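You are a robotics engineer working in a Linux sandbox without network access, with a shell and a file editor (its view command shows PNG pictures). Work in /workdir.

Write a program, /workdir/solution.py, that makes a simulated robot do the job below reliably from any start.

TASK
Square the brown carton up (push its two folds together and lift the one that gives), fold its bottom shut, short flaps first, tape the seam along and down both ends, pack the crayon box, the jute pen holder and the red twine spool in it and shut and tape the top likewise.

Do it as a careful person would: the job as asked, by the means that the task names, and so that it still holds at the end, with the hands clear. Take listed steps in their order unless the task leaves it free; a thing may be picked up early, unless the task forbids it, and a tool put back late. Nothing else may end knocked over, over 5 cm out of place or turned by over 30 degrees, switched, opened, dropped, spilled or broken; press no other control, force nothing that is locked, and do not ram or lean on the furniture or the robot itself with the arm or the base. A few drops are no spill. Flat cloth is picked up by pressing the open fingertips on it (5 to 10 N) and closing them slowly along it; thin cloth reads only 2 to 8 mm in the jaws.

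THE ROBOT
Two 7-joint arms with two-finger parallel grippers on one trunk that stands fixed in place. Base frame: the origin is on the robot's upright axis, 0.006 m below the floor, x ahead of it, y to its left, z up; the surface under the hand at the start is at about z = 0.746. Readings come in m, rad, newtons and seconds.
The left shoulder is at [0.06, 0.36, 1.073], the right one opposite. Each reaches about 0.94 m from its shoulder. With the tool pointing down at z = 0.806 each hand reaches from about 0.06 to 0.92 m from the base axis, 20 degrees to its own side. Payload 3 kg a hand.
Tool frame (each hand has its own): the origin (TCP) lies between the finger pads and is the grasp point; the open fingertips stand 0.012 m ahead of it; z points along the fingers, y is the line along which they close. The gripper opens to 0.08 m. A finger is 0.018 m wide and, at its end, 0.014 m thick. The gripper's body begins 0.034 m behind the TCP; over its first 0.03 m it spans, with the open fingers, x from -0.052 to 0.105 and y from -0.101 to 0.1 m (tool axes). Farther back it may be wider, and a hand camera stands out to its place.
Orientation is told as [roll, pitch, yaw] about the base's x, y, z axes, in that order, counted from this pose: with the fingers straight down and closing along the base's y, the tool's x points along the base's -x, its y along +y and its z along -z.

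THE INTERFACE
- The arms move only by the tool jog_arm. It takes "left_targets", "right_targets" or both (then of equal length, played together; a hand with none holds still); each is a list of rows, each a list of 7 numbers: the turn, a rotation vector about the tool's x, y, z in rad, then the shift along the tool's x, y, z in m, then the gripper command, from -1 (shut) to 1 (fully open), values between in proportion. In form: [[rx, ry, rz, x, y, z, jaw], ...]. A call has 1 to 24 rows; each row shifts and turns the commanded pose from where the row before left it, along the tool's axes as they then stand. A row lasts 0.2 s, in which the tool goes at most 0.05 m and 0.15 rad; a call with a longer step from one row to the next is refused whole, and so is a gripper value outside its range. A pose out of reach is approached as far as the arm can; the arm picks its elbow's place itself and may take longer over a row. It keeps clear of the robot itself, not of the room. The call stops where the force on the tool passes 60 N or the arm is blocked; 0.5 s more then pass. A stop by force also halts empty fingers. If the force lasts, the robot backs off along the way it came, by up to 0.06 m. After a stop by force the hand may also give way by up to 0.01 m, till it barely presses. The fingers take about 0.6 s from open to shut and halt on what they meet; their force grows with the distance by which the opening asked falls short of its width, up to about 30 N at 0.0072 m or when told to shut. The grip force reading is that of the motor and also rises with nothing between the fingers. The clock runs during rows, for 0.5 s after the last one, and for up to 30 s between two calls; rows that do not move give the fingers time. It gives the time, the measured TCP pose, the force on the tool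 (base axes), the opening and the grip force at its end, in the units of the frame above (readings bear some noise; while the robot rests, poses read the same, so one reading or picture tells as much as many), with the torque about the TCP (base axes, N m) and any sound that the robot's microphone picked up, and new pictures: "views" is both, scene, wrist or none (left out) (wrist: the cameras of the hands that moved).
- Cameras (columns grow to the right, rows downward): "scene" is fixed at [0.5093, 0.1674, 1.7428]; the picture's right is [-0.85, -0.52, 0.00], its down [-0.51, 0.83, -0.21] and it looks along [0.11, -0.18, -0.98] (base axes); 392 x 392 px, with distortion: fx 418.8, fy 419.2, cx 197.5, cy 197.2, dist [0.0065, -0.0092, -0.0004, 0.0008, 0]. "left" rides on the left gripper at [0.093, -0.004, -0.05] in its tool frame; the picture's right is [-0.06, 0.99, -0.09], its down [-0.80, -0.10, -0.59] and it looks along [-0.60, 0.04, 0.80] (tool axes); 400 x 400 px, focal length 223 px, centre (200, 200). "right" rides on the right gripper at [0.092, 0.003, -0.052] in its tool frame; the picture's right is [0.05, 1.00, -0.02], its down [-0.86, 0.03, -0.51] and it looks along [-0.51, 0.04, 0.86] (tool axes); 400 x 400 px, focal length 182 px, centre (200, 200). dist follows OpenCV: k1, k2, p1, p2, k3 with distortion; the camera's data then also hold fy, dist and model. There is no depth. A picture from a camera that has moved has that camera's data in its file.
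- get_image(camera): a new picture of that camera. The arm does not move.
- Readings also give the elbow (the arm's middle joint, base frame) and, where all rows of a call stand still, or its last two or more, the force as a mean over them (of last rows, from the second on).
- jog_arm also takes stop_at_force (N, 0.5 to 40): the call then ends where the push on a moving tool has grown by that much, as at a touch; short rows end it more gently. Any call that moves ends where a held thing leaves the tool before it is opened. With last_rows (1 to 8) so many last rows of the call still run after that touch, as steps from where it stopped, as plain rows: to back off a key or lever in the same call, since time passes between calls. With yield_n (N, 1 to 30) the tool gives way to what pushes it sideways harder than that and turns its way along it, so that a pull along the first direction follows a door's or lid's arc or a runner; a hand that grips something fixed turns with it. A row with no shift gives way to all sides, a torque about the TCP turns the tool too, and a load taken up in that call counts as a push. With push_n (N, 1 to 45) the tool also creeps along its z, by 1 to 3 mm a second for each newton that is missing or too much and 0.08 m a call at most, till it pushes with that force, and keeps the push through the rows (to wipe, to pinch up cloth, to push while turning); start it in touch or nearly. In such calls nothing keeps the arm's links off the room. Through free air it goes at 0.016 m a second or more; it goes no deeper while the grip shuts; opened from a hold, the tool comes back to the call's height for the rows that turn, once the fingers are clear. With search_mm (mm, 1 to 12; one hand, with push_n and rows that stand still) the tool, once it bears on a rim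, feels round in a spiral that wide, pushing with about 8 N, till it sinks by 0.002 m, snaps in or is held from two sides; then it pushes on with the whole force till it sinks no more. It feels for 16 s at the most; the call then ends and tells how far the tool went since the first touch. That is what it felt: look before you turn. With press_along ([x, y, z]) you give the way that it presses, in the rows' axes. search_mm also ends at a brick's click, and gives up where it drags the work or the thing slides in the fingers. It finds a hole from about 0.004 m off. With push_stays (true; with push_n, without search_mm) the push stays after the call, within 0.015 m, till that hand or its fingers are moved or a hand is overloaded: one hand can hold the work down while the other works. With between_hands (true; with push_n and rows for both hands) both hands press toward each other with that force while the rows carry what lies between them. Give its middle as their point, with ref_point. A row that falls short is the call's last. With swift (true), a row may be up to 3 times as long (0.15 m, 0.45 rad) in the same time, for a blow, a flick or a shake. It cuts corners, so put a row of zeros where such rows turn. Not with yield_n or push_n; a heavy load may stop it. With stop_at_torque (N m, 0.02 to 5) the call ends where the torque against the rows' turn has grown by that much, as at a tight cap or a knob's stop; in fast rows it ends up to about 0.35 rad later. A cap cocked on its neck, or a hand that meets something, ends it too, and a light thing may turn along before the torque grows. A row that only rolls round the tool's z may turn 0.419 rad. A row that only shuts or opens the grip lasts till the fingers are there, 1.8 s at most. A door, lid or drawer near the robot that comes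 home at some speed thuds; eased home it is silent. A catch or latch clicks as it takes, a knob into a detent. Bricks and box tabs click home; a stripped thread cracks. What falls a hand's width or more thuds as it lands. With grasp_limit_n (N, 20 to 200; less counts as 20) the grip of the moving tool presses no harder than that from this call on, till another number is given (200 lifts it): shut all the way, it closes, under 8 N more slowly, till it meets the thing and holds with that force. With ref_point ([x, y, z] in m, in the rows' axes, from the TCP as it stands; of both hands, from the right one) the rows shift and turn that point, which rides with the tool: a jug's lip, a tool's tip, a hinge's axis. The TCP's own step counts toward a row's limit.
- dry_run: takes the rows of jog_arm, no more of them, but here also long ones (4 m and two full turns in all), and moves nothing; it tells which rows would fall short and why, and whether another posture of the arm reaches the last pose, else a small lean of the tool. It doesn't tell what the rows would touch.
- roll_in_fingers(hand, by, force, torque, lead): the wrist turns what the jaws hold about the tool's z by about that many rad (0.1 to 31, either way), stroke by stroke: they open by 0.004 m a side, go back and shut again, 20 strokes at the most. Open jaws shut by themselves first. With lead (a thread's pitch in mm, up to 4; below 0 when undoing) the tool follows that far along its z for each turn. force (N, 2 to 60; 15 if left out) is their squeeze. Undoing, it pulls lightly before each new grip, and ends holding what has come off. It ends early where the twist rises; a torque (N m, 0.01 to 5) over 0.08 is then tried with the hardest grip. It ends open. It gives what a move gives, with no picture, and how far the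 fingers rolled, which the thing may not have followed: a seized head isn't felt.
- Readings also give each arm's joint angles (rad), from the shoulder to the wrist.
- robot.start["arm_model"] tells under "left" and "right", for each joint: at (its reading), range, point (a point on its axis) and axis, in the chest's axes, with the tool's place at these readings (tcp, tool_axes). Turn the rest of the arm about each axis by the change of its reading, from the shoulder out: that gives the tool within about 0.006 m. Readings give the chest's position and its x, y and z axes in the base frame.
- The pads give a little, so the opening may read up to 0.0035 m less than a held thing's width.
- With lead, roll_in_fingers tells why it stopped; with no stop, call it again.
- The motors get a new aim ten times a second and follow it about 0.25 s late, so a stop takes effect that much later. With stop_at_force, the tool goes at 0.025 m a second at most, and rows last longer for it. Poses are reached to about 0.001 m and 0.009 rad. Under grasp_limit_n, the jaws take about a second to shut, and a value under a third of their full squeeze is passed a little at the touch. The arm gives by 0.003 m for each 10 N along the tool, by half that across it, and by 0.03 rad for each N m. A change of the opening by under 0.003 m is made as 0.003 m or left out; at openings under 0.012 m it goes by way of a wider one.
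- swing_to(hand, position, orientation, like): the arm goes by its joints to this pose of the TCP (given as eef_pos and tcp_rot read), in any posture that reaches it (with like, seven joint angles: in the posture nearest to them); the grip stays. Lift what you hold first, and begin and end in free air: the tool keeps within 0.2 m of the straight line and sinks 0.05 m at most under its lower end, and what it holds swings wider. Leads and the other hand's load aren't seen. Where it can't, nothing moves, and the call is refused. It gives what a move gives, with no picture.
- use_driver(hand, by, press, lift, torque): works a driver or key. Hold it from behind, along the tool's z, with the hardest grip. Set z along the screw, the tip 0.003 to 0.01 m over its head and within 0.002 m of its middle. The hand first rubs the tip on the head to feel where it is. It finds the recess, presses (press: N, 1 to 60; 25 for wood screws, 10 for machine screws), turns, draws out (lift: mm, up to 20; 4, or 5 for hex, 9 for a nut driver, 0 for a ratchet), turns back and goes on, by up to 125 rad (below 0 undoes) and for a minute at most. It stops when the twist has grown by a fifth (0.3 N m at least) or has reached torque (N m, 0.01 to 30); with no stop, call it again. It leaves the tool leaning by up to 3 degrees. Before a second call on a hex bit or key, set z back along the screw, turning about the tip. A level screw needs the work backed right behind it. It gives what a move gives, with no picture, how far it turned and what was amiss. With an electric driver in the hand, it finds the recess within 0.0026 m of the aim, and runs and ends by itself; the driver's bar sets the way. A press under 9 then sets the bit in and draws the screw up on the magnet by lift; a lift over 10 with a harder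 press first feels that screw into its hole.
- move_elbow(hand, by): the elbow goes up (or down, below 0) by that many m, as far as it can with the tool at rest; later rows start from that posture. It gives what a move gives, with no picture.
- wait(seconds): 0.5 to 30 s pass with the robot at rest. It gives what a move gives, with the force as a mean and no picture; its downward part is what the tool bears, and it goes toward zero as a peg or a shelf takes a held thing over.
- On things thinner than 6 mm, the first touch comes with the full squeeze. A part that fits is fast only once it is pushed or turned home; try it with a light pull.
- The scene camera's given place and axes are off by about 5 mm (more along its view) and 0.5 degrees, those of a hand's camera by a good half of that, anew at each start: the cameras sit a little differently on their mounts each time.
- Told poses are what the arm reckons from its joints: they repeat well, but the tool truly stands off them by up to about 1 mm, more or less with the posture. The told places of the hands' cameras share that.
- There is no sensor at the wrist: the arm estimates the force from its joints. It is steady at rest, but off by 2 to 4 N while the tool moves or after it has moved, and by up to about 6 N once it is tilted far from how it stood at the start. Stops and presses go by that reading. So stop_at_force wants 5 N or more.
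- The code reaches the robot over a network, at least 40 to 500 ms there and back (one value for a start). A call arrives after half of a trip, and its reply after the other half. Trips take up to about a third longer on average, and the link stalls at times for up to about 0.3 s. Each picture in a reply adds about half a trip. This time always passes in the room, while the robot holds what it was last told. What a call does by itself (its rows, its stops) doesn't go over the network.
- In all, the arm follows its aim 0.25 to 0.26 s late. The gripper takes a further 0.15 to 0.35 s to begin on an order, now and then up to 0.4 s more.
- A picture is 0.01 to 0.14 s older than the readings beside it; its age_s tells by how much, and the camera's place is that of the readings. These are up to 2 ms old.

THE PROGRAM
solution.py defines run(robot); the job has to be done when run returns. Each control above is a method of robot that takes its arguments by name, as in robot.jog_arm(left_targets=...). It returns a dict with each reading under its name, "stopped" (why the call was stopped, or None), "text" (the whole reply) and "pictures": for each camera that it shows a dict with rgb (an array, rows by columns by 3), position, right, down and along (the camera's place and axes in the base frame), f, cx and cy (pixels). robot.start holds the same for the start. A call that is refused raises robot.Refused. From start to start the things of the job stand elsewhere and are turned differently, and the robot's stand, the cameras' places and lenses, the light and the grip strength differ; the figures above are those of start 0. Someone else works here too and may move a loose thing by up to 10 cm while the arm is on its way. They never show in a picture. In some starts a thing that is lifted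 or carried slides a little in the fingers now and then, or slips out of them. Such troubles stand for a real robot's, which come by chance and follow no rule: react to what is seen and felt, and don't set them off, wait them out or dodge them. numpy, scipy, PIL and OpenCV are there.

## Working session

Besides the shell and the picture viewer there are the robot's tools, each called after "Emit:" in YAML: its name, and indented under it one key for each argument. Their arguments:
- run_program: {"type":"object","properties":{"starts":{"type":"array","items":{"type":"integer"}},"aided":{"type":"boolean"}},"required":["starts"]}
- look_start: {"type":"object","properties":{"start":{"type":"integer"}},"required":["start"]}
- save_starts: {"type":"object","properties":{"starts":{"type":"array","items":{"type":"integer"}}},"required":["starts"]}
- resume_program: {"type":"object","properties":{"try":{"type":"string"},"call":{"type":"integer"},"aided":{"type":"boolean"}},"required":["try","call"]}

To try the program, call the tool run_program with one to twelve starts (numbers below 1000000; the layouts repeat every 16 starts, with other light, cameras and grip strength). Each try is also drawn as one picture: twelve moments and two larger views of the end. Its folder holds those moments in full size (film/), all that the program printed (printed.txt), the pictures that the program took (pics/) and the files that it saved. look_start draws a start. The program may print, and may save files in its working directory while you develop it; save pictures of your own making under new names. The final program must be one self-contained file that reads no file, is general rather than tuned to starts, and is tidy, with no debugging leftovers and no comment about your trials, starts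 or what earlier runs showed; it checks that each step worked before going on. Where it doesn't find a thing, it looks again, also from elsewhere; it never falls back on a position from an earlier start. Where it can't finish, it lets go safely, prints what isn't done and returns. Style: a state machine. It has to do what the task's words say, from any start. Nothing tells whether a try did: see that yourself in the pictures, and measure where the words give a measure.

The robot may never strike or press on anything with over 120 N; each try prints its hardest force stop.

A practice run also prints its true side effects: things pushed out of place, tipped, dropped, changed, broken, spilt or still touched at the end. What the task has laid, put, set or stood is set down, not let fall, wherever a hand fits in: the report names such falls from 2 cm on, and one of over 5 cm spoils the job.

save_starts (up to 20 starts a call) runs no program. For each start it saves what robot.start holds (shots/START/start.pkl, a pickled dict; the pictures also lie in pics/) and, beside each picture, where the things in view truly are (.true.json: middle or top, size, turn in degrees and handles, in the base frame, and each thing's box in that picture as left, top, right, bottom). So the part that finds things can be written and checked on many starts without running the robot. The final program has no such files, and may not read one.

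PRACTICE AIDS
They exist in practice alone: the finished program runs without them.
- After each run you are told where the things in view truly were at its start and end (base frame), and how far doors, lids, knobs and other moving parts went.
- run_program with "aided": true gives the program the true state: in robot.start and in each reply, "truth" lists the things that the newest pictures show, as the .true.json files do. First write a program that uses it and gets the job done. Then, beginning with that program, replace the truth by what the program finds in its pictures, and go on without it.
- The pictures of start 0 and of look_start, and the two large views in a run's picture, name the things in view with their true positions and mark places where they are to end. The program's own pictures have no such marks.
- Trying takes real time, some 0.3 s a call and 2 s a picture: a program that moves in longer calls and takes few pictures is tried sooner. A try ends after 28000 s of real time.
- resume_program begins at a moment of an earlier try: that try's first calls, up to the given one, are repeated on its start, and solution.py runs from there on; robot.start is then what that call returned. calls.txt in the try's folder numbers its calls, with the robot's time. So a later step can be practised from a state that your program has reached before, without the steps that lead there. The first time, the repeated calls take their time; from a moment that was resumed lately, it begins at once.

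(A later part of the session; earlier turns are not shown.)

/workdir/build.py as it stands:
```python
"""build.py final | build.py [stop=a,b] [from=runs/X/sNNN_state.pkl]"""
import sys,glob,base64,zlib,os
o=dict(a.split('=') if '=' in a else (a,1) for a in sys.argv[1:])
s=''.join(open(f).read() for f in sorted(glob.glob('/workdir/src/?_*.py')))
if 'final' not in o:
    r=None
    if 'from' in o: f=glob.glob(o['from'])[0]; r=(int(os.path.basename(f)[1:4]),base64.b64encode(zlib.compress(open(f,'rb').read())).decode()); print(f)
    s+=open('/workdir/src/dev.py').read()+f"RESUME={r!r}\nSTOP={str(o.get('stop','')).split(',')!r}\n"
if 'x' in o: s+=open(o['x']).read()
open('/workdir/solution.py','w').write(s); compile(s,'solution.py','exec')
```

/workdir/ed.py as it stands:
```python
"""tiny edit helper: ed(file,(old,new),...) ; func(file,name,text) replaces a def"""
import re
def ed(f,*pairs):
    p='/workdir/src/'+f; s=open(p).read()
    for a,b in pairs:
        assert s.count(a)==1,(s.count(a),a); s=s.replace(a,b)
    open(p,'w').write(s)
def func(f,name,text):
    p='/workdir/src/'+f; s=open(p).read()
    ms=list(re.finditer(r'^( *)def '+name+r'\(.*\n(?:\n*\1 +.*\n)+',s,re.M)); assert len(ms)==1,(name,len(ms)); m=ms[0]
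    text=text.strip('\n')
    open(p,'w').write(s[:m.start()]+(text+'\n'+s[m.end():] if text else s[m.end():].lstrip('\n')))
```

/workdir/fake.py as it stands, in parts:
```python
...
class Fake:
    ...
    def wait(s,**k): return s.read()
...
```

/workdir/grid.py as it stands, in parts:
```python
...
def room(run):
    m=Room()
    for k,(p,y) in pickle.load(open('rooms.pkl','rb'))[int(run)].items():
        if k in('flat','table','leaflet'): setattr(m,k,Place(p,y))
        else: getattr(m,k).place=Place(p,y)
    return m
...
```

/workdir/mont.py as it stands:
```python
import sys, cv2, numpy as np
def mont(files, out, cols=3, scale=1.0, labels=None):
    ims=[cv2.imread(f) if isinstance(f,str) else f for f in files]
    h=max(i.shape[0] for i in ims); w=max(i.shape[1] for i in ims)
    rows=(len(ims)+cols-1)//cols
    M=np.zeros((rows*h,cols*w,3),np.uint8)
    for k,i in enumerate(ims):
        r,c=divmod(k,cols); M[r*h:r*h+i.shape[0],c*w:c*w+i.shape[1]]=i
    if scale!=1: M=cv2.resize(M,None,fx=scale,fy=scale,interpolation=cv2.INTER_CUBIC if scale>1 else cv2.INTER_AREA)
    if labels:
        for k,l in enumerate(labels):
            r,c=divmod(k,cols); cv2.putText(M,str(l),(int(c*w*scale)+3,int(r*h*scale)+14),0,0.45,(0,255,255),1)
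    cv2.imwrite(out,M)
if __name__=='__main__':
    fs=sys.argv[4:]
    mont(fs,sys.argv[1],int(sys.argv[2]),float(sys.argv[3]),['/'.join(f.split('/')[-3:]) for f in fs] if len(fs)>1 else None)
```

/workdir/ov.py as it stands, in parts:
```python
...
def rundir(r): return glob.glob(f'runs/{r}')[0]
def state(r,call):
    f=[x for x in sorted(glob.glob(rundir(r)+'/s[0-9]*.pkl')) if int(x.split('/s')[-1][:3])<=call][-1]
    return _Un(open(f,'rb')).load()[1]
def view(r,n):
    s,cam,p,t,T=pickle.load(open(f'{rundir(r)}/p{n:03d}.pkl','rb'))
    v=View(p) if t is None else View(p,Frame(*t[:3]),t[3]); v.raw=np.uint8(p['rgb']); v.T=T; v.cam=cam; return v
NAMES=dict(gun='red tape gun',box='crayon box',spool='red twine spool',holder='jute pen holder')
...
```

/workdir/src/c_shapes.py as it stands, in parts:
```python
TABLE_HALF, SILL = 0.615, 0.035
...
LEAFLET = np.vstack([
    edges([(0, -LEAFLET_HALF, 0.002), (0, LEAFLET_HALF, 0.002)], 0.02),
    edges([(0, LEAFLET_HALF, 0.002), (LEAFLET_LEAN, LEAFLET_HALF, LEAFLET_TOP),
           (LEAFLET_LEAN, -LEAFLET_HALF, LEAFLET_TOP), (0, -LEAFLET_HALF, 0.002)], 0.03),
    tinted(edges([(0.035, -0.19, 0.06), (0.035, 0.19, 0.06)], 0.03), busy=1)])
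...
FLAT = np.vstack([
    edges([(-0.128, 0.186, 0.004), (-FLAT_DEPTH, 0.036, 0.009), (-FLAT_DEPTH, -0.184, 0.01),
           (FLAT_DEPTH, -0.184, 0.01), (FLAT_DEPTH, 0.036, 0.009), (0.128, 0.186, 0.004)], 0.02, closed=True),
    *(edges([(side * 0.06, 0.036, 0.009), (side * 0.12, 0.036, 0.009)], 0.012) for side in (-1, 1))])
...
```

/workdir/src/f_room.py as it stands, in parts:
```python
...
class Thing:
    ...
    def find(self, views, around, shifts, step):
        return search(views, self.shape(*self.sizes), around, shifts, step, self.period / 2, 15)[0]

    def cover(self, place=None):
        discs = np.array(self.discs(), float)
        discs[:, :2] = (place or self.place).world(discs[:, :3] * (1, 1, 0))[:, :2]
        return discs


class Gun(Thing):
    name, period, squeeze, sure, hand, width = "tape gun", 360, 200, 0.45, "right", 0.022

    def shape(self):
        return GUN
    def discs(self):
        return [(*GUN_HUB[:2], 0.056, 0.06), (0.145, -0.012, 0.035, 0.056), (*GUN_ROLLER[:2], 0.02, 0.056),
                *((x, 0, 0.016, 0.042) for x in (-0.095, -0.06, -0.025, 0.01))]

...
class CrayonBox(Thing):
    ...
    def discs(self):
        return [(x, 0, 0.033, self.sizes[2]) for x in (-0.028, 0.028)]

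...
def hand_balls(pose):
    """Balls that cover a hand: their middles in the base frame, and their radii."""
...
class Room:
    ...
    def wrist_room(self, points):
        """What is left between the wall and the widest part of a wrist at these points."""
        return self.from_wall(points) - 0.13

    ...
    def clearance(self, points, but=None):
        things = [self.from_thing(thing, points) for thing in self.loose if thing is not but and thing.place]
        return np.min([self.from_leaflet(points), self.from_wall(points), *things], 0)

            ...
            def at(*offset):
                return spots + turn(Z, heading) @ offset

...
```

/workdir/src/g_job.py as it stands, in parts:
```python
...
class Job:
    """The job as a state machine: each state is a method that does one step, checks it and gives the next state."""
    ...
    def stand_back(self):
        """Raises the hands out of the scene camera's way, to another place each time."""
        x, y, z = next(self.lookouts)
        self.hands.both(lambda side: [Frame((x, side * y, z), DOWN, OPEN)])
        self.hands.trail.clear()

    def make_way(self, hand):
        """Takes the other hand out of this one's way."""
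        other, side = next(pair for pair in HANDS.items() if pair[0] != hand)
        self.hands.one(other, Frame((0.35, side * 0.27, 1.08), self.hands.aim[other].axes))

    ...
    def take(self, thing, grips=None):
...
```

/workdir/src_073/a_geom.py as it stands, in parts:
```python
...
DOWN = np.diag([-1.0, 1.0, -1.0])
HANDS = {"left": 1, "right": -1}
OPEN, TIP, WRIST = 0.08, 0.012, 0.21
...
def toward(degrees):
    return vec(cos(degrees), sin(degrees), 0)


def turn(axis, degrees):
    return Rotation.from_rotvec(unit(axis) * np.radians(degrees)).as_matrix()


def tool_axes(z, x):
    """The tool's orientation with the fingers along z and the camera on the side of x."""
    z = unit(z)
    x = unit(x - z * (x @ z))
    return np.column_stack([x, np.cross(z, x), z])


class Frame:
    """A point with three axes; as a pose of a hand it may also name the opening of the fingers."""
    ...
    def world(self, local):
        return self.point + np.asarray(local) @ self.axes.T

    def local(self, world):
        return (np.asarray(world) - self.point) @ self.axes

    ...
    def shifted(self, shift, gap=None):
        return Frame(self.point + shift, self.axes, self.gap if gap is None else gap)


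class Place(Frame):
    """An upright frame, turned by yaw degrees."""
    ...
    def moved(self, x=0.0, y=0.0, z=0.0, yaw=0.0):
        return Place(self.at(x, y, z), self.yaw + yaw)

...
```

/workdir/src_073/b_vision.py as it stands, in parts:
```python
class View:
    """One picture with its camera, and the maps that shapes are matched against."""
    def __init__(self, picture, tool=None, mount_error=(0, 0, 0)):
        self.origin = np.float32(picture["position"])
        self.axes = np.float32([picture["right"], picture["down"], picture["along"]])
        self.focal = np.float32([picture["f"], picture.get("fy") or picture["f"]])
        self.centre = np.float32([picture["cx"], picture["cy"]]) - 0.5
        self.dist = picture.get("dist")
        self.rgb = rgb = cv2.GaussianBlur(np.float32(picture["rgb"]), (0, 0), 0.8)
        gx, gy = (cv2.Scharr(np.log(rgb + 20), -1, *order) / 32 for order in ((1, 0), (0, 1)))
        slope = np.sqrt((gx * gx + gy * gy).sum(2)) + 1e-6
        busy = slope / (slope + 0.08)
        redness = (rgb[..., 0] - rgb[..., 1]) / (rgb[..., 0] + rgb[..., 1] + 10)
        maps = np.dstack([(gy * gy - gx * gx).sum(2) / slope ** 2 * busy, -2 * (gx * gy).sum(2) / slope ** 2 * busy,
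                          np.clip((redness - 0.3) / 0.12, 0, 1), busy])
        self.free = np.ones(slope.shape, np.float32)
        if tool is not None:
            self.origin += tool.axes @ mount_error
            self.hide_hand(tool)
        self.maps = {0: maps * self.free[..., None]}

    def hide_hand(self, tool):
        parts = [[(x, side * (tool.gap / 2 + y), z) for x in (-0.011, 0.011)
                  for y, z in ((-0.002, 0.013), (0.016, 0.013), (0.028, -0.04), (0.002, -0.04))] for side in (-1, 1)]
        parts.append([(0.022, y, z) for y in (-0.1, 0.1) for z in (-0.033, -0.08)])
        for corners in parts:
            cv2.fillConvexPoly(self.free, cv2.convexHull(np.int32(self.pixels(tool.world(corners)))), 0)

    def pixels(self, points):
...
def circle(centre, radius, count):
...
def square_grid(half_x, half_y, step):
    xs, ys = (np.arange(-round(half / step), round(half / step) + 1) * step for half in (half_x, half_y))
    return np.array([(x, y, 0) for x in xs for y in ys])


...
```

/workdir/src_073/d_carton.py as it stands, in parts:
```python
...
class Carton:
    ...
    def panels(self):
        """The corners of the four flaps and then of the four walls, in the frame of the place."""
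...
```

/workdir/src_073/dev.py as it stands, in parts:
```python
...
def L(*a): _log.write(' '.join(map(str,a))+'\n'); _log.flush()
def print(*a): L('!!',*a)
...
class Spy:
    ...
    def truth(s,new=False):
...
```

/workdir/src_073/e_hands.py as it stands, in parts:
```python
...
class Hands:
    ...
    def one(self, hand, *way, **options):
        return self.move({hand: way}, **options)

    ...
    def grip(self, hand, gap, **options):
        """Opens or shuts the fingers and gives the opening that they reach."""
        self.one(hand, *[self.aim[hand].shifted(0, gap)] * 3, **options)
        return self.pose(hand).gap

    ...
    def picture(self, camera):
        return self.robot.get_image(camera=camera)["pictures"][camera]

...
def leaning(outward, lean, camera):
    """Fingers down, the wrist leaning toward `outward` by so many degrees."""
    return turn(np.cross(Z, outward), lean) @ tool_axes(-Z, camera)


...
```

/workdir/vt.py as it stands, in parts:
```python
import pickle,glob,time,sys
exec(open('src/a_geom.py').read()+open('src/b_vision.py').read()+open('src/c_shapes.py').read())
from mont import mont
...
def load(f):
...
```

```bash
cd /workdir && python3 - <<'EOF'
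from ed import *
ed('b_vision.py',('''        self.free = np.ones(slope.shape, np.float32)
        if tool is not None:
            self.origin += tool.axes @ mount_error
            self.hide_hand(tool)
        self.maps = {0: maps * self.free[..., None]}
''','''        self.free, self.maps = np.ones(slope.shape, np.float32), {0: maps}
        if tool is not None:
            self.origin += tool.axes @ mount_error
            self.hide_hand(tool)

    def hide(self, corners):
        """Leaves out the part of the picture that a body with these corners takes up."""
        cv2.fillConvexPoly(self.free, cv2.convexHull(np.int32(self.pixels(corners))), 0)
        self.maps = {0: self.maps[0] * self.free[..., None]}
'''),('''            cv2.fillConvexPoly(self.free, cv2.convexHull(np.int32(self.pixels(tool.world(corners)))), 0)''','''            self.hide(tool.world(corners))'''))
ed('f_room.py',('''        return discs

''','''        return discs

    def hull(self):
        return self.place.world(np.vstack([circle((x, y, z), radius + 0.003, 12)[:, :3]
                                           for x, y, radius, height in self.discs() for z in (0, height)]))

'''))
EOF
cat > t.py <<'EOF'
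from ov import *
from multiprocessing import Pool
def f(a):
    r,n,names=a; d=state(r,max(n,14)); room=d['room']; o=r[4:]
    for k in names:
        V=[view(r,n+i) for i in range(3)]; T=V[-1].T
        th=getattr(room,k); step=.024 if k=='gun' else .012
        if NAMES[k] not in T: continue
        c=d['carton']
        for v in V:
            for h in [t.hull() for t in room.loose if t is not th]+[room.leaflet.world(LEAFLET[:,:3]),c.place.world(c.panels().reshape(-1,3)) if c else room.flat.world(FLAT[:,:3])]: v.hide(h)
        for i in (1,2):
            t=pickle.load(open(f'{rundir(r)}/p{n+i:03d}.pkl','rb'))[3]; cs,rs=hand_balls(Frame(*t[:3]))
            V[0].hide(np.vstack([circle(c_,r_+.005,8)[:,:3] for c_,r_ in zip(cs,rs)]))
        tr=np.array(T[NAMES[k]]['centre'])
        middle, shifts = room.table.moved(0.25), square_grid(0.26, TABLE_HALF, step)
        free=room.clearance(middle.world(shifts),th)>.015; o+=' | '+k
        for vs in [[v] for v in V]+[V]:
            s,p=th.find(vs,middle,shifts[free],step); ok=np.linalg.norm((p.point-tr)[:2])<(.06 if k=='gun' else .02)
            o+=f" {int(s*100)}{'*' if ok else ''}"
    return o
runs={}
for d in sorted(glob.glob('runs/0[67]*')):
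    if glob.glob(d+'/s01*_make_room.pkl') and d[5:8]>='070': runs[d.split('start')[1]]=d[5:]
N=['box','spool']
J=[(r,2,N) for r in runs.values()]+[('073_start40',27,N),('073_start41',249,N)]
cv2.setNumThreads(1)
for o in Pool(2).map(f,J): print(o)
EOF
OMP_NUM_THREADS=1 python3 t.py
```

```text
start17 | box 28* 42 33* 28* | spool 46* 52* 12 28*
start19 | box 41* 33* 20 26* | spool 49* 49* 9 30*
start20 | box 41* 43 30* 30* | spool 54* 50* 12 35*
start21 | box 35* 29 37* 27* | spool 9 47* 12 31*
start22 | box 21 32* 22 19* | spool 10 53* 11 25*
start23 | box 34* 36* 28* 31* | spool 42* 50* 11 37*
start24 | box 33 24* 35* 20* | spool 44 43* 49* 31*
start25 | box 39* 36* 37* 31* | spool 48* 50* 49* 44*
start28 | box 28* 32 30* 26* | spool 41* 52* 47* 39*
start30 | box 28* 37* 19 26* | spool 43* 51* 14 37*
start40 | box 33* 35* 37* 31* | spool 46* 49* 50* 44*
start41 | box 26 34* 34* 22* | spool 43* 54* 51* 39*
start44 | box 37* 28* 27* 28* | spool 55* 54* 47* 44*
start8 | box 32* 29* 27* 26* | spool 41* 49* 46* 24*
start9 | box 27 35* 31* 20* | spool 49* 51* 48* 33*
start40 | box 34* 21 35* 27* | spool 47* 45* 47* 39*
start41 | box 27 35* 25 23* | spool 11 38* 9 20*
```

```bash
cd /workdir && ls runs/071_start25/s1[4-9]* runs/070_start25/s1[4-9]*; grep -E "^==" runs/070_start25/log.txt | sed -n 14,22p | cut -c1-200; cat > x.py <<'EOF'
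def recover(self):
    h=self.hands; self.stand_back(); h.picture('scene'); t=h.robot.T['red tape gun']; L(t)
    c=np.array(t['centre']); c[2]=self.room.table.point[2]
    self.make_way('right')
    for off,hh,lean,cam in (((-.05,-.03),.2,0,-X),((-.05,-.03),.11,0,-X),((0,-.12),.1,20,-Y),((-.16,-.05),.1,20,-X)):
        h.one('right',Frame(c+(*off,hh),leaning(cam,lean,cam),OPEN)); h.view('right')
Job.recover=recover
EOF
python3 build.py from=runs/071_start25/s155_recover.pkl x=x.py
```

```text
runs/070_start25/s141_tape.pkl
runs/070_start25/s155_recover.pkl
runs/070_start25/s160_fold_long.pkl
runs/070_start25/s169_tape.pkl
runs/071_start25/s141_tape.pkl
runs/071_start25/s155_recover.pkl
runs/071_start25/s160_retrieve.pkl
runs/071_start25/s166_recover.pkl
runs/071_start25/s171_retrieve.pkl
runs/071_start25/s175_recover.pkl
runs/071_start25/s180_fold_long.pkl
runs/071_start25/s189_tape.pkl
== 132 fold_long t=260 LB=91 RB=92 FT=1 LW=87
== 141 tape t=280 BB=46 FB=46 LB=90 RB=92 FT=1 LW=87 carton:478,108,870/173/t90
== 155 recover t=310 BB=45 FB=45 LB=90 RB=92 FT=1 LW=87
== 160 fold_long t=316 BB=45 FB=45 LB=90 RB=92 FT=1 LW=87
== 169 tape t=337 BB=48 FB=48 LB=90 RB=92 FT=1 LW=88
== 217 recover t=395 BB=48 FB=48 LB=90 RB=92 FT=1 LW=88
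== 222 fold_long t=399 BB=48 FB=48 LB=90 RB=92 FT=1 LW=88
== 231 tape t=419 BB=50 FB=50 LB=90 RB=92 FT=1 LW=88 wall:484,-7,870/0
== 279 recover t=477 BB=50 FB=50 LB=90 RB=92 FT=1 LW=88
runs/071_start25/s155_recover.pkl
```

Emit:
resume_program:
  try: "071_start25"
  call: 155
  aided: true

```text
start 25: the program ran to its end; ended at 323 s after 11 calls; force stops 0; side effects: none; picture: runs/075_start25/film.png
truly, at the start (base frame, m): brown carton middle [0.494, -0.051, 0.743], turned -87.0 degrees; crayon box middle [0.675, 0.24, 0.754], turned -153.0 degrees; brown carton inside top [0.447, -0.053, 0.82], turned -87.0 degrees; jute pen holder middle [0.54, 0.223, 0.777], turned 162.0 degrees; red twine spool middle [0.486, 0.124, 0.763], turned -13.0 degrees; brown carton back top flap middle [0.594, -0.195, 0.752], turned to 0.0 degrees (shut 90.0, open 0.0); brown carton right top flap middle [0.592, -0.23, 0.746], turned to -0.0 degrees (shut 90.0, open 0.0); brown carton back wall middle [0.503, -0.2, 0.752], turned to 178.0 degrees (shut 90.0, open 0.0); carton leaflet middle [0.833, -0.125, 0.874], turned -95.0 degrees; brown carton right wall middle [0.505, -0.236, 0.746], turned to 2.0 degrees (shut 90.0, open 0.0); brown carton front top flap middle [0.585, -0.045, 0.743], turned to 0.0 degrees (shut 90.0, open 0.0); red tape gun middle [0.536, -0.422, 0.77], turned 64.0 degrees; brown carton left top flap middle [0.579, -0.01, 0.75], turned to 0.0 degrees (shut 90.0, open 0.0); brown carton back bottom flap middle [0.412, -0.206, 0.752], turned to 0.0 degrees (shut 90.0, open 0.0); brown carton right bottom flap middle [0.417, -0.24, 0.746], turned to -0.0 degrees (shut 90.0, open 0.0); brown carton left wall middle [0.492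, -0.016, 0.75], turned to 2.0 degrees (shut 90.0, open 0.0)
truly, at the end (base frame, m): brown carton middle [0.479, 0.108, 0.87], turned 172.0 degrees; crayon box middle [0.695, 0.234, 0.754], turned -135.0 degrees; jute pen holder middle [0.633, 0.375, 0.777], turned 162.0 degrees; red twine spool middle [0.4, 0.306, 0.763], turned -13.0 degrees; red tape gun middle [0.594, -0.257, 0.769], turned -157.0 degrees; brown carton back wall middle [0.453, -0.044, 0.87], turned to 92.6 degrees (shut 90.0, open 0.0); brown carton front bottom flap middle [0.476, 0.081, 0.95], turned to 45.7 degrees (shut 90.0, open 0.0); brown carton back top flap middle [0.453, -0.044, 0.779], turned to 0.2 degrees (shut 90.0, open 0.0); brown carton right bottom flap middle [0.393, 0.04, 0.918], turned to 91.7 degrees (shut 90.0, open 0.0); brown carton right wall middle [0.355, 0.047, 0.87], turned to 87.4 degrees (shut 90.0, open 0.0); brown carton back bottom flap middle [0.456, -0.017, 0.95], turned to 45.5 degrees (shut 90.0, open 0.0); brown carton left bottom flap middle [0.539, 0.024, 0.919], turned to 91.1 degrees (shut 90.0, open 0.0); brown carton left wall middle [0.577, 0.017, 0.87], turned to 87.4 degrees (shut 90.0, open 0.0); brown carton left top flap middle [0.577, 0.017, 0.783], turned to 0.0 degrees (shut 90.0, open 0.0); brown carton right top flap middle [0.355, 0.047, 0.783], turned to -0.0 degrees (shut 90.0, open 0.0); brown carton front top flap middle [0.479, 0.107, 0.779], turned to 0.5 degrees (shut 90.0, open 0.0)
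truly, parts that move: brown carton back top flap turns from 90 (shut) to 0 (open) degrees: 0 at the start, -0.4 to 0.3 on the way, 0.2 at the end; brown carton right top flap turns from 90 (shut) to 0 (open) degrees: -0 at the start, -0 to -0 on the way, -0 at the end; brown carton back wall turns from 90 (shut) to 0 (open) degrees: 178 at the start, 86.7 to 178 on the way, 92.6 at the end; brown carton right wall turns from 90 (shut) to 0 (open) degrees: 2 at the start, 2 to 93.3 on the way, 87.4 at the end; brown carton front top flap turns from 90 (shut) to 0 (open) degrees: 0 at the start, 0 to 0.9 on the way, 0.5 at the end; brown carton left top flap turns from 90 (shut) to 0 (open) degrees: 0 at the start, 0 to 0 on the way, 0 at the end; brown carton back bottom flap turns from 90 (shut) to 0 (open) degrees: 0 at the start, -0.1 to 90.3 on the way, 45.5 at the end; brown carton right bottom flap turns from 90 (shut) to 0 (open) degrees: -0 at the start, -0 to 172 on the way, 91.7 at the end
```

```bash
cd /workdir && grep "'name'" runs/075_start25/log.txt; ls runs/075_start25/p*.pkl; python3 - <<'EOF'
from ov import *
V=[view('075_start25',n) for n in (160,162,164,166)]+[view('070_start25',n) for n in (177,179)]
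mont([np.ascontiguousarray(v.raw[...,::-1]) for v in V],'v/a.png',3,1.2,list('abcdef'))
print(V[-1].T['red tape gun'])
EOF
```

```text
{'name': 'red tape gun', 'centre': [0.59, -0.252, 0.769], 'size': [0.307, 0.125, 0.058], 'yaw': -157.0, 'tilt': 175, 'foot_top_z': [0.727, 0.81], 'handles': [[0.682, -0.231, 0.762]]}
runs/075_start25/p157.pkl
runs/075_start25/p160.pkl
runs/075_start25/p162.pkl
runs/075_start25/p164.pkl
runs/075_start25/p166.pkl
{'name': 'red tape gun', 'centre': [0.669, -0.088, 0.791], 'size': [0.307, 0.125, 0.058], 'yaw': 167.0, 'tilt': 90, 'foot_top_z': [0.677, 0.904], 'handles': [[0.76, -0.11, 0.773]]}
```

View /workdir/v/a.png

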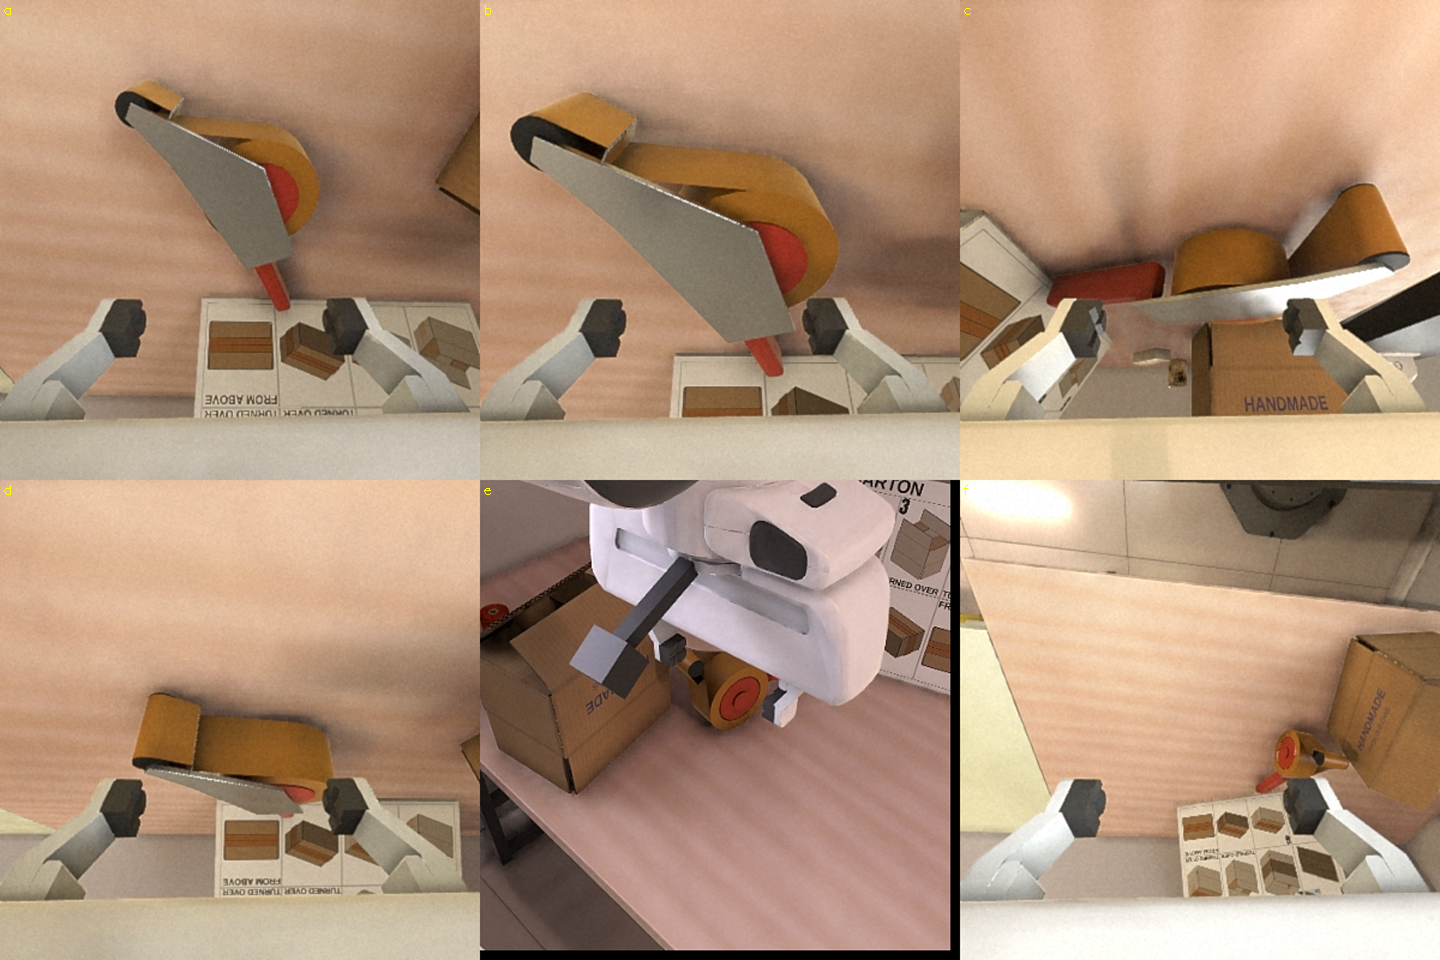

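```bash
cd /workdir
cat > t.py <<'EOF'
from ov import *
def back(v,px,z):
    d=np.r_[(np.array(px)/1.2-.5-v.centre)/v.focal,1]@v.axes; return v.origin+d*(z-v.origin[2])/d[2]
for n,pts,off in ((160,[(131,103),(124,124),(246,267),(293,257),(265,169)],0),(162,[(537,138),(530,164),(722,343),(795,330),(757,231)],480)):
    v=view('075_start25',n); t=v.T['red tape gun']; print(t)
    pl=Place((*t['centre'][:2],.742),t['yaw']).moved(-.0405,.0175)
    for p,z in zip(pts,(.066,.066,.053,.053,.058)): print(pl.local(back(v,(p[0]-off,p[1]),.742+z)),pl.local(back(v,(p[0]-off,p[1]),.742+.058)))
EOF
python3 t.py
```

```text
{'name': 'red tape gun', 'centre': [0.591, -0.253, 0.769], 'size': [0.307, 0.125, 0.058], 'yaw': -157.0, 'tilt': 176, 'foot_top_z': [0.729, 0.808], 'handles': [[0.684, -0.233, 0.762]]}
[0.185 0.029 0.066] [0.185 0.032 0.058]
[0.176 0.042 0.066] [0.176 0.045 0.058]
[0.005 0.016 0.053] [0.01  0.014 0.058]
[-0.001 -0.036  0.053] [ 0.003 -0.036  0.058]
[ 0.104 -0.039  0.058] [ 0.104 -0.039  0.058]
{'name': 'red tape gun', 'centre': [0.592, -0.254, 0.769], 'size': [0.307, 0.125, 0.058], 'yaw': -157.0, 'tilt': 176, 'foot_top_z': [0.729, 0.808], 'handles': [[0.684, -0.233, 0.762]]}
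[0.185 0.026 0.066] [0.185 0.032 0.058]
[0.179 0.037 0.066] [0.178 0.043 0.058]
[0.007 0.021 0.053] [0.015 0.018 0.058]
[ 0.001 -0.038  0.053] [ 0.009 -0.039  0.058]
[ 0.105 -0.039  0.058] [ 0.105 -0.039  0.058]
```

```bash
cd /workdir && cat > x.py <<'EOF'
def make_room(self):
    h=self.hands; room=self.room; rng=np.random.default_rng(int(room.flat.point[0]*1e5)); z=room.table.point[2]
    spots={room.spool:room.table.at(.12,.42),room.holder:room.table.at(.3,.45),room.box:room.flat.at(0,.05),room.gun:room.table.at(.25,-.42)}
    for thing in (room.spool,room.holder,room.box,room.gun):
        self.make_way(thing.hand); g=self.take(thing); a=h.aim[thing.hand]
        tilt=rng.uniform(20,60) if thing is not room.gun else rng.choice([85,-70])
        ax=turn(a.axes[:,0],tilt)@a.axes if thing in(room.gun,room.box) else turn(toward(rng.uniform(0,360)),tilt)@a.axes
        L('tilt',tilt)
        with suppress(Setback): h.one(thing.hand,a.shifted(.2*Z),Frame((*spots[thing][:2],z+(.2 if thing is not room.gun else .16)),ax,0))
        h.grip(thing.hand,OPEN); self.held=None
        h.one(thing.hand,Frame(h.aim[thing.hand].point+.1*Z,DOWN,OPEN)); h.view(thing.hand); L(h.robot.truth(True)); h.robot.wait(seconds=3); h.view(thing.hand); L(h.robot.truth(True))
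    self.stand_back(); h.picture('scene'); h.view('left'); h.view('right'); L('ALL',h.robot.n,h.robot.truth(True))
    for n,thing in zip(('red twine spool','jute pen holder','crayon box','red tape gun'),(room.spool,room.holder,room.box,room.gun)):
        t=h.robot.T[n]; L(n,t['centre'],t['yaw'],t.get('tilt'))
        c=np.array(t['centre']); c[2]=z+.3; c-=room.table.left*max(0,.02-room.wrist_room(c))
        self.make_way(thing.hand)
        for cam in (-X,HANDS[thing.hand]*Y):
            with suppress(Setback): h.one(thing.hand,Frame(c,tool_axes(-Z,cam),OPEN))
            h.view(thing.hand)
        L('VIEW',n,h.robot.n)
Job.make_room=make_room
EOF
python3 build.py x=x.py
```

```text
(no output)
```

Emit:
run_program:
  starts: [17,20,22,29]
  aided: true

```text
start 17: the program ran to its end; ended at 153 s after 97 calls; force stops 0; side effects: order twine was dropped, not set down; order crayons was dropped, not set down; order holder was dropped, not set down; crayon box was let fall 18 cm into its place; jute pen holder was let fall 15 cm into its place; red twine spool was let fall 16 cm into its place; picture: runs/076_start17/film.png
truly, at the start (base frame, m): brown carton middle [0.614, 0.016, 0.749], turned -86.0 degrees; crayon box middle [0.757, 0.284, 0.76], turned -97.0 degrees; brown carton inside top [0.567, 0.013, 0.825], turned -86.0 degrees; jute pen holder middle [0.503, 0.285, 0.783], turned 88.0 degrees; red twine spool middle [0.667, 0.366, 0.768], turned -141.0 degrees; brown carton back bottom flap middle [0.534, -0.14, 0.758], turned to 0.0 degrees (shut 90.0, open 0.0); brown carton front bottom flap middle [0.523, 0.01, 0.749], turned to 0.0 degrees (shut 90.0, open 0.0); brown carton left bottom flap middle [0.524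, 0.045, 0.755], turned to 0.0 degrees (shut 90.0, open 0.0); brown carton right bottom flap middle [0.54, -0.174, 0.751], turned to -0.0 degrees (shut 90.0, open 0.0); brown carton back wall middle [0.625, -0.133, 0.758], turned to 178.0 degrees (shut 90.0, open 0.0); brown carton left wall middle [0.611, 0.051, 0.755], turned to 2.0 degrees (shut 90.0, open 0.0); brown carton right wall middle [0.627, -0.168, 0.751], turned to 2.0 degrees (shut 90.0, open 0.0)
truly, at the end (base frame, m): crayon box middle [0.597, 0.154, 0.765], turned -75.0 degrees; brown carton inside top [0.567, 0.013, 0.825], turned -86.0 degrees; jute pen holder middle [0.693, 0.475, 0.783], turned 96.0 degrees; red twine spool middle [0.574, 0.432, 0.768], turned -142.0 degrees; red tape gun middle [0.682, -0.39, 0.776], turned -34.0 degrees; brown carton right wall middle [0.627, -0.168, 0.751], turned to 2.0 degrees (shut 90.0, open 0.0); brown carton right top flap middle [0.714, -0.162, 0.751], turned to -0.0 degrees (shut 90.0, open 0.0); brown carton back wall middle [0.625, -0.133, 0.758], turned to 178.0 degrees (shut 90.0, open 0.0); brown carton back top flap middle [0.716, -0.127, 0.758], turned to 0.0 degrees (shut 90.0, open 0.0); brown carton right bottom flap middle [0.54, -0.174, 0.751], turned to -0.0 degrees (shut 90.0, open 0.0); brown carton back bottom flap middle [0.533, -0.14, 0.758], turned to 0.0 degrees (shut 90.0, open 0.0); brown carton left bottom flap middle [0.524, 0.045, 0.755], turned to 0.0 degrees (shut 90.0, open 0.0)
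truly, parts that move: brown carton back bottom flap turns from 90 (shut) to 0 (open) degrees: 0 at the start, 0 to 0 on the way, 0 at the end; brown carton front bottom flap turns from 90 (shut) to 0 (open) degrees: 0 at the start, 0 to 0 on the way, 0 at the end; brown carton left bottom flap turns from 90 (shut) to 0 (open) degrees: 0 at the start, 0 to 0 on the way, 0 at the end; brown carton right bottom flap turns from 90 (shut) to 0 (open) degrees: -0 at the start, -0 to -0 on the way, -0 at the end; brown carton back wall turns from 90 (shut) to 0 (open) degrees: 178 at the start, 178 to 178 on the way, 178 at the end; brown carton left wall turns from 90 (shut) to 0 (open) degrees: 2 at the start, 2 to 2 on the way, 2 at the end; brown carton right wall turns from 90 (shut) to 0 (open) degrees: 2 at the start, 2 to 2 on the way, 2 at the end; brown carton left top flap turns from 90 (shut) to 0 (open) degrees: 0 at the start, 0 to 0 on the way, 0 at the end

start 20: the program ran to its end; ended at 159 s after 97 calls; force stops 0; side effects: order twine was dropped, not set down; order crayons was dropped, not set down; order holder was dropped, not set down; crayon box was let fall 16 cm into its place; jute pen holder was let fall 12 cm into its place; red twine spool was let fall 17 cm into its place; picture: runs/076_start20/film.png
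truly, at the start (base frame, m): brown carton middle [0.601, 0.001, 0.732], turned -69.0 degrees; crayon box middle [0.729, 0.299, 0.743], turned 104.0 degrees; brown carton inside top [0.557, -0.016, 0.809], turned -69.0 degrees; jute pen holder middle [0.537, 0.234, 0.764], turned -150.0 degrees; red twine spool middle [0.622, 0.339, 0.753], turned 15.0 degrees; brown carton back bottom flap middle [0.57, -0.172, 0.741], turned to 0.0 degrees (shut 90.0, open 0.0); brown carton back wall middle [0.655, -0.139, 0.741], turned to 178.0 degrees (shut 90.0, open 0.0); brown carton front bottom flap middle [0.516, -0.032, 0.732], turned to 0.0 degrees (shut 90.0, open 0.0); brown carton left bottom flap middle [0.507, 0.002, 0.739], turned to 0.0 degrees (shut 90.0, open 0.0); brown carton back top flap middle [0.74, -0.106, 0.741], turned to 0.0 degrees (shut 90.0, open 0.0); brown carton left wall middle [0.589, 0.033, 0.739], turned to 2.0 degrees (shut 90.0, open 0.0); red tape gun middle [0.677, -0.371, 0.76], turned 35.0 degrees; brown carton front top flap middle [0.686, 0.034, 0.732], turned to 0.0 degrees (shut 90.0, open 0.0); brown carton left top flap middle [0.67, 0.065, 0.739], turned to 0.0 degrees (shut 90.0, open 0.0)
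truly, at the end (base frame, m): crayon box middle [0.531, -0.034, 0.755], turned 109.0 degrees; brown carton inside top [0.558, -0.016, 0.809], turned -69.0 degrees; jute pen holder middle [0.767, 0.441, 0.764], turned -150.0 degrees; red twine spool middle [0.576, 0.398, 0.753], turned 15.0 degrees; red tape gun middle [0.772, -0.38, 0.818], turned 37.0 degrees; brown carton right wall middle [0.667, -0.172, 0.735], turned to 2.0 degrees (shut 90.0, open 0.0); brown carton right top flap middle [0.749, -0.141, 0.735], turned to -0.0 degrees (shut 90.0, open 0.0); brown carton right bottom flap middle [0.586, -0.203, 0.735], turned to 0.0 degrees (shut 90.0, open 0.0); brown carton back wall middle [0.655, -0.139, 0.741], turned to 178.0 degrees (shut 90.0, open 0.0); brown carton back top flap middle [0.74, -0.107, 0.741], turned to 0.0 degrees (shut 90.0, open 0.0); brown carton back bottom flap middle [0.57, -0.172, 0.741], turned to 0.0 degrees (shut 90.0, open 0.0)
truly, parts that move: brown carton back bottom flap turns from 90 (shut) to 0 (open) degrees: 0 at the start, 0 to 0 on the way, 0 at the end; brown carton back wall turns from 90 (shut) to 0 (open) degrees: 178 at the start, 178 to 178 on the way, 178 at the end; brown carton front bottom flap turns from 90 (shut) to 0 (open) degrees: 0 at the start, 0 to 0 on the way, 0 at the end; brown carton left bottom flap turns from 90 (shut) to 0 (open) degrees: 0 at the start, 0 to 0.3 on the way, 0.3 at the end; brown carton back top flap turns from 90 (shut) to 0 (open) degrees: 0 at the start, 0 to 0 on the way, 0 at the end; brown carton left wall turns from 90 (shut) to 0 (open) degrees: 2 at the start, 2 to 2 on the way, 2 at the end; brown carton front top flap turns from 90 (shut) to 0 (open) degrees: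 0 at the start, 0 to 0.1 on the way, 0.1 at the end; brown carton left top flap turns from 90 (shut) to 0 (open) degrees: 0 at the start, 0 to 0 on the way, 0 at the end

start 22: the program ran to its end; ended at 275 s after 176 calls; force stops 0; side effects: order twine was dropped, not set down; picture: runs/076_start22/film.png
truly, at the start (base frame, m): brown carton middle [0.53, 0.077, 0.734], turned -85.0 degrees; crayon box middle [0.688, 0.298, 0.743], turned 52.0 degrees; brown carton inside top [0.483, 0.073, 0.811], turned -85.0 degrees; jute pen holder middle [0.452, 0.323, 0.766], turned 172.0 degrees; red twine spool middle [0.508, 0.383, 0.753], turned 142.0 degrees; brown carton back bottom flap middle [0.452, -0.08, 0.743], turned to 0.0 degrees (shut 90.0, open 0.0); brown carton back wall middle [0.543, -0.072, 0.743], turned to 178.0 degrees (shut 90.0, open 0.0); brown carton right wall middle [0.546, -0.108, 0.736], turned to 2.0 degrees (shut 90.0, open 0.0); brown carton front bottom flap middle [0.439, 0.069, 0.734], turned to 0.0 degrees (shut 90.0, open 0.0); brown carton back top flap middle [0.634, -0.065, 0.743], turned to 0.0 degrees (shut 90.0, open 0.0); brown carton left bottom flap middle [0.44, 0.105, 0.74], turned to 0.0 degrees (shut 90.0, open 0.0); brown carton left wall middle [0.527, 0.112, 0.74], turned to 2.0 degrees (shut 90.0, open 0.0); brown carton front top flap middle [0.621, 0.085, 0.734], turned to 0.0 degrees (shut 90.0, open 0.0); brown carton left top flap middle [0.614, 0.119, 0.74], turned to 0.0 degrees (shut 90.0, open 0.0); red tape gun middle [0.531, -0.306, 0.761], turned -36.0 degrees; carton leaflet middle [0.878, -0.079, 0.865], turned -98.0 degrees
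truly, at the end (base frame, m): crayon box middle [0.688, 0.298, 0.743], turned 52.0 degrees; brown carton inside top [0.483, 0.073, 0.811], turned -85.0 degrees; jute pen holder middle [0.452, 0.323, 0.766], turned 172.0 degrees; red twine spool middle [0.482, 0.539, 0.757], turned -163.0 degrees; brown carton left bottom flap middle [0.44, 0.105, 0.74], turned to 0.0 degrees (shut 90.0, open 0.0); red tape gun middle [0.531, -0.306, 0.761], turned -36.0 degrees; brown carton back bottom flap middle [0.452, -0.08, 0.743], turned to 0.0 degrees (shut 90.0, open 0.0); brown carton left wall middle [0.527, 0.112, 0.74], turned to 2.0 degrees (shut 90.0, open 0.0); brown carton front bottom flap middle [0.439, 0.069, 0.734], turned to 0.0 degrees (shut 90.0, open 0.0); brown carton back wall middle [0.543, -0.072, 0.743], turned to 178.0 degrees (shut 90.0, open 0.0)
truly, parts that move: brown carton back bottom flap turns from 90 (shut) to 0 (open) degrees: 0 at the start, 0 to 0 on the way, 0 at the end; brown carton back wall turns from 90 (shut) to 0 (open) degrees: 178 at the start, 178 to 178 on the way, 178 at the end; brown carton right wall turns from 90 (shut) to 0 (open) degrees: 2 at the start, 2 to 2 on the way, 2 at the end; brown carton front bottom flap turns from 90 (shut) to 0 (open) degrees: 0 at the start, 0 to 0 on the way, 0 at the end; brown carton back top flap turns from 90 (shut) to 0 (open) degrees: 0 at the start, 0 to 0 on the way, 0 at the end; brown carton left bottom flap turns from 90 (shut) to 0 (open) degrees: 0 at the start, 0 to 0 on the way, 0 at the end; brown carton left wall turns from 90 (shut) to 0 (open) degrees: 2 at the start, 2 to 2 on the way, 2 at the end; brown carton front top flap turns from 90 (shut) to 0 (open) degrees: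 0 at the start, 0 to 0 on the way, 0 at the end

start 29: the program ran to its end; ended at 170 s after 98 calls; force stops 0; side effects: order crayons was dropped, not set down; order holder was dropped, not set down; order twine was dropped, not set down; crayon box was let fall 16 cm into its place; jute pen holder was let fall 13 cm into its place; red twine spool was let fall 17 cm into its place; picture: runs/076_start29/film.png
truly, at the start (base frame, m): brown carton middle [0.646, -0.039, 0.746], turned -77.0 degrees; crayon box middle [0.804, 0.195, 0.756], turned -46.0 degrees; brown carton inside top [0.6, -0.049, 0.822], turned -77.0 degrees; jute pen holder middle [0.722, 0.261, 0.776], turned 104.0 degrees; red twine spool middle [0.628, 0.21, 0.765], turned 102.0 degrees; brown carton back wall middle [0.679, -0.185, 0.755], turned to 178.0 degrees (shut 90.0, open 0.0); brown carton right wall middle [0.687, -0.22, 0.748], turned to 2.0 degrees (shut 90.0, open 0.0); brown carton back bottom flap middle [0.59, -0.205, 0.755], turned to 0.0 degrees (shut 90.0, open 0.0); brown carton right bottom flap middle [0.602, -0.239, 0.748], turned to -0.0 degrees (shut 90.0, open 0.0); brown carton back top flap middle [0.768, -0.165, 0.755], turned to 0.0 degrees (shut 90.0, open 0.0); brown carton right top flap middle [0.772, -0.2, 0.748], turned to -0.0 degrees (shut 90.0, open 0.0); red tape gun middle [0.675, -0.434, 0.773], turned -5.0 degrees; brown carton front bottom flap middle [0.557, -0.059, 0.746], turned to 0.0 degrees (shut 90.0, open 0.0); brown carton left wall middle [0.638, -0.005, 0.752], turned to 2.0 degrees (shut 90.0, open 0.0); brown carton front top flap middle [0.735, -0.019, 0.746], turned to 0.0 degrees (shut 90.0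, open 0.0); brown carton left bottom flap middle [0.553, -0.024, 0.752], turned to 0.0 degrees (shut 90.0, open 0.0)
truly, at the end (base frame, m): crayon box middle [0.641, -0.077, 0.769], turned -37.0 degrees; brown carton inside top [0.601, -0.049, 0.822], turned -77.0 degrees; jute pen holder middle [0.829, 0.322, 0.776], turned 104.0 degrees; red twine spool middle [0.593, 0.344, 0.768], turned 76.0 degrees; red tape gun middle [0.75, -0.518, 0.831], turned 0.0 degrees; brown carton right wall middle [0.687, -0.22, 0.748], turned to 2.0 degrees (shut 90.0, open 0.0); brown carton right bottom flap middle [0.602, -0.238, 0.748], turned to 0.2 degrees (shut 90.0, open 0.0); brown carton right top flap middle [0.773, -0.2, 0.748], turned to 0.0 degrees (shut 90.0, open 0.0); brown carton back wall middle [0.68, -0.185, 0.755], turned to 178.0 degrees (shut 90.0, open 0.0)
truly, parts that move: brown carton back wall turns from 90 (shut) to 0 (open) degrees: 178 at the start, 178 to 178 on the way, 178 at the end; brown carton right wall turns from 90 (shut) to 0 (open) degrees: 2 at the start, 2 to 2 on the way, 2 at the end; brown carton back bottom flap turns from 90 (shut) to 0 (open) degrees: 0 at the start, 0 to 0 on the way, -0 at the end; brown carton right bottom flap turns from 90 (shut) to 0 (open) degrees: -0 at the start, -0 to 0.2 on the way, 0.2 at the end; brown carton back top flap turns from 90 (shut) to 0 (open) degrees: 0 at the start, 0 to 0 on the way, -0 at the end; brown carton right top flap turns from 90 (shut) to 0 (open) degrees: -0 at the start, -0 to -0 on the way, 0 at the end; brown carton front bottom flap turns from 90 (shut) to 0 (open) degrees: 0 at the start, 0 to 0 on the way, 0 at the end; brown carton left wall turns from 90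 (shut) to 0 (open) degrees: 2 at the start, 2 to 2 on the way, 2 at the end
```

```bash
cd /workdir && for d in runs/076*; do echo $d; grep -vE '^ +[0-9>]|^==|^$' $d/log.txt | cut -c1-120 | tr '\n' ';'; echo; done
```

```text
runs/076_start17
tilt 28.78943631575776;tilt 52.416506767112395;tilt 58.57028069032933;tilt -70;ALL 77 ;red twine spool [0.574, 0.432, 0.768] -142.0 0;VIEW red twine spool 82;jute pen holder [0.693, 0.475, 0.783] 96.0 0;VIEW jute pen holder 87;crayon box [0.597, 0.154, 0.765] -75.0 175;VIEW crayon box 92;red tape gun [0.682, -0.39, 0.776] -34.0 0;VIEW red tape gun 97;!! Not done: squaring the carton, shutting and taping the bottom, packing the crayon box, packing the twine spool, packi;
runs/076_start20
tilt 44.04358575909091;tilt 21.654966899643373;tilt 50.612507722074696;tilt 85;ALL 77 ;red twine spool [0.576, 0.398, 0.753] 15.0 0;VIEW red twine spool 82;jute pen holder [0.767, 0.441, 0.764] -150.0 0;VIEW jute pen holder 87;crayon box [0.531, -0.034, 0.755] 109.0 178;VIEW crayon box 92;red tape gun [0.772, -0.38, 0.818] 37.0 90;VIEW red tape gun 97;!! Not done: squaring the carton, shutting and taping the bottom, packing the crayon box, packing the twine spool, packi;
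runs/076_start22
tilt 49.43458407581215;!! make_room: the left wrist leant on something, up to 28 N;!! make_room: the twine spool is not where it seems to be;!! make_room: the twine spool is not where it seems to be;!! make_room: the twine spool is not where it seems to be;!! Not done: squaring the carton, shutting and taping the bottom, packing the crayon box, packing the twine spool, packi;
runs/076_start29
tilt 40.294684341879325;tilt 22.220145405896773;   dry left hand would fall short: row 1, 2 (row 1: joint 7 at its end (1 is at the shoulder); short by 0.005 m and 0.07;tilt 21.977570568565;tilt 85;ALL 78 ;red twine spool [0.593, 0.344, 0.768] 76.0 90;VIEW red twine spool 83;jute pen holder [0.829, 0.322, 0.776] 104.0 0;VIEW jute pen holder 88;crayon box [0.641, -0.077, 0.769] -37.0 2;VIEW crayon box 93;red tape gun [0.75, -0.518, 0.831] 0.0 90;VIEW red tape gun 98;!! Not done: squaring the carton, shutting and taping the bottom, packing the crayon box, packing the twine spool, packi;
```

```bash
cd /workdir
python3 - <<'EOF'
from ov import *
V=[view('076_start17',90),view('076_start20',92),view('076_start29',81),view('076_start20',95),view('076_start20',97),view('076_start29',76)]
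mont([np.ascontiguousarray(v.raw[...,::-1]) for v in V],'v/a.png',3,1.1,list('abcdef'))
print(V[3].T['red tape gun'],V[-1].T['red tape gun'])
EOF
```

```text
{'name': 'red tape gun', 'centre': [0.772, -0.38, 0.818], 'size': [0.307, 0.125, 0.058], 'yaw': 37.0, 'tilt': 90, 'foot_top_z': [0.661, 0.974], 'handles': [[0.732, -0.409, 0.899]]} {'name': 'red tape gun', 'centre': [0.75, -0.518, 0.831], 'size': [0.307, 0.125, 0.058], 'yaw': 0.0, 'tilt': 90, 'foot_top_z': [0.675, 0.987], 'handles': [[0.701, -0.518, 0.912]]}
```

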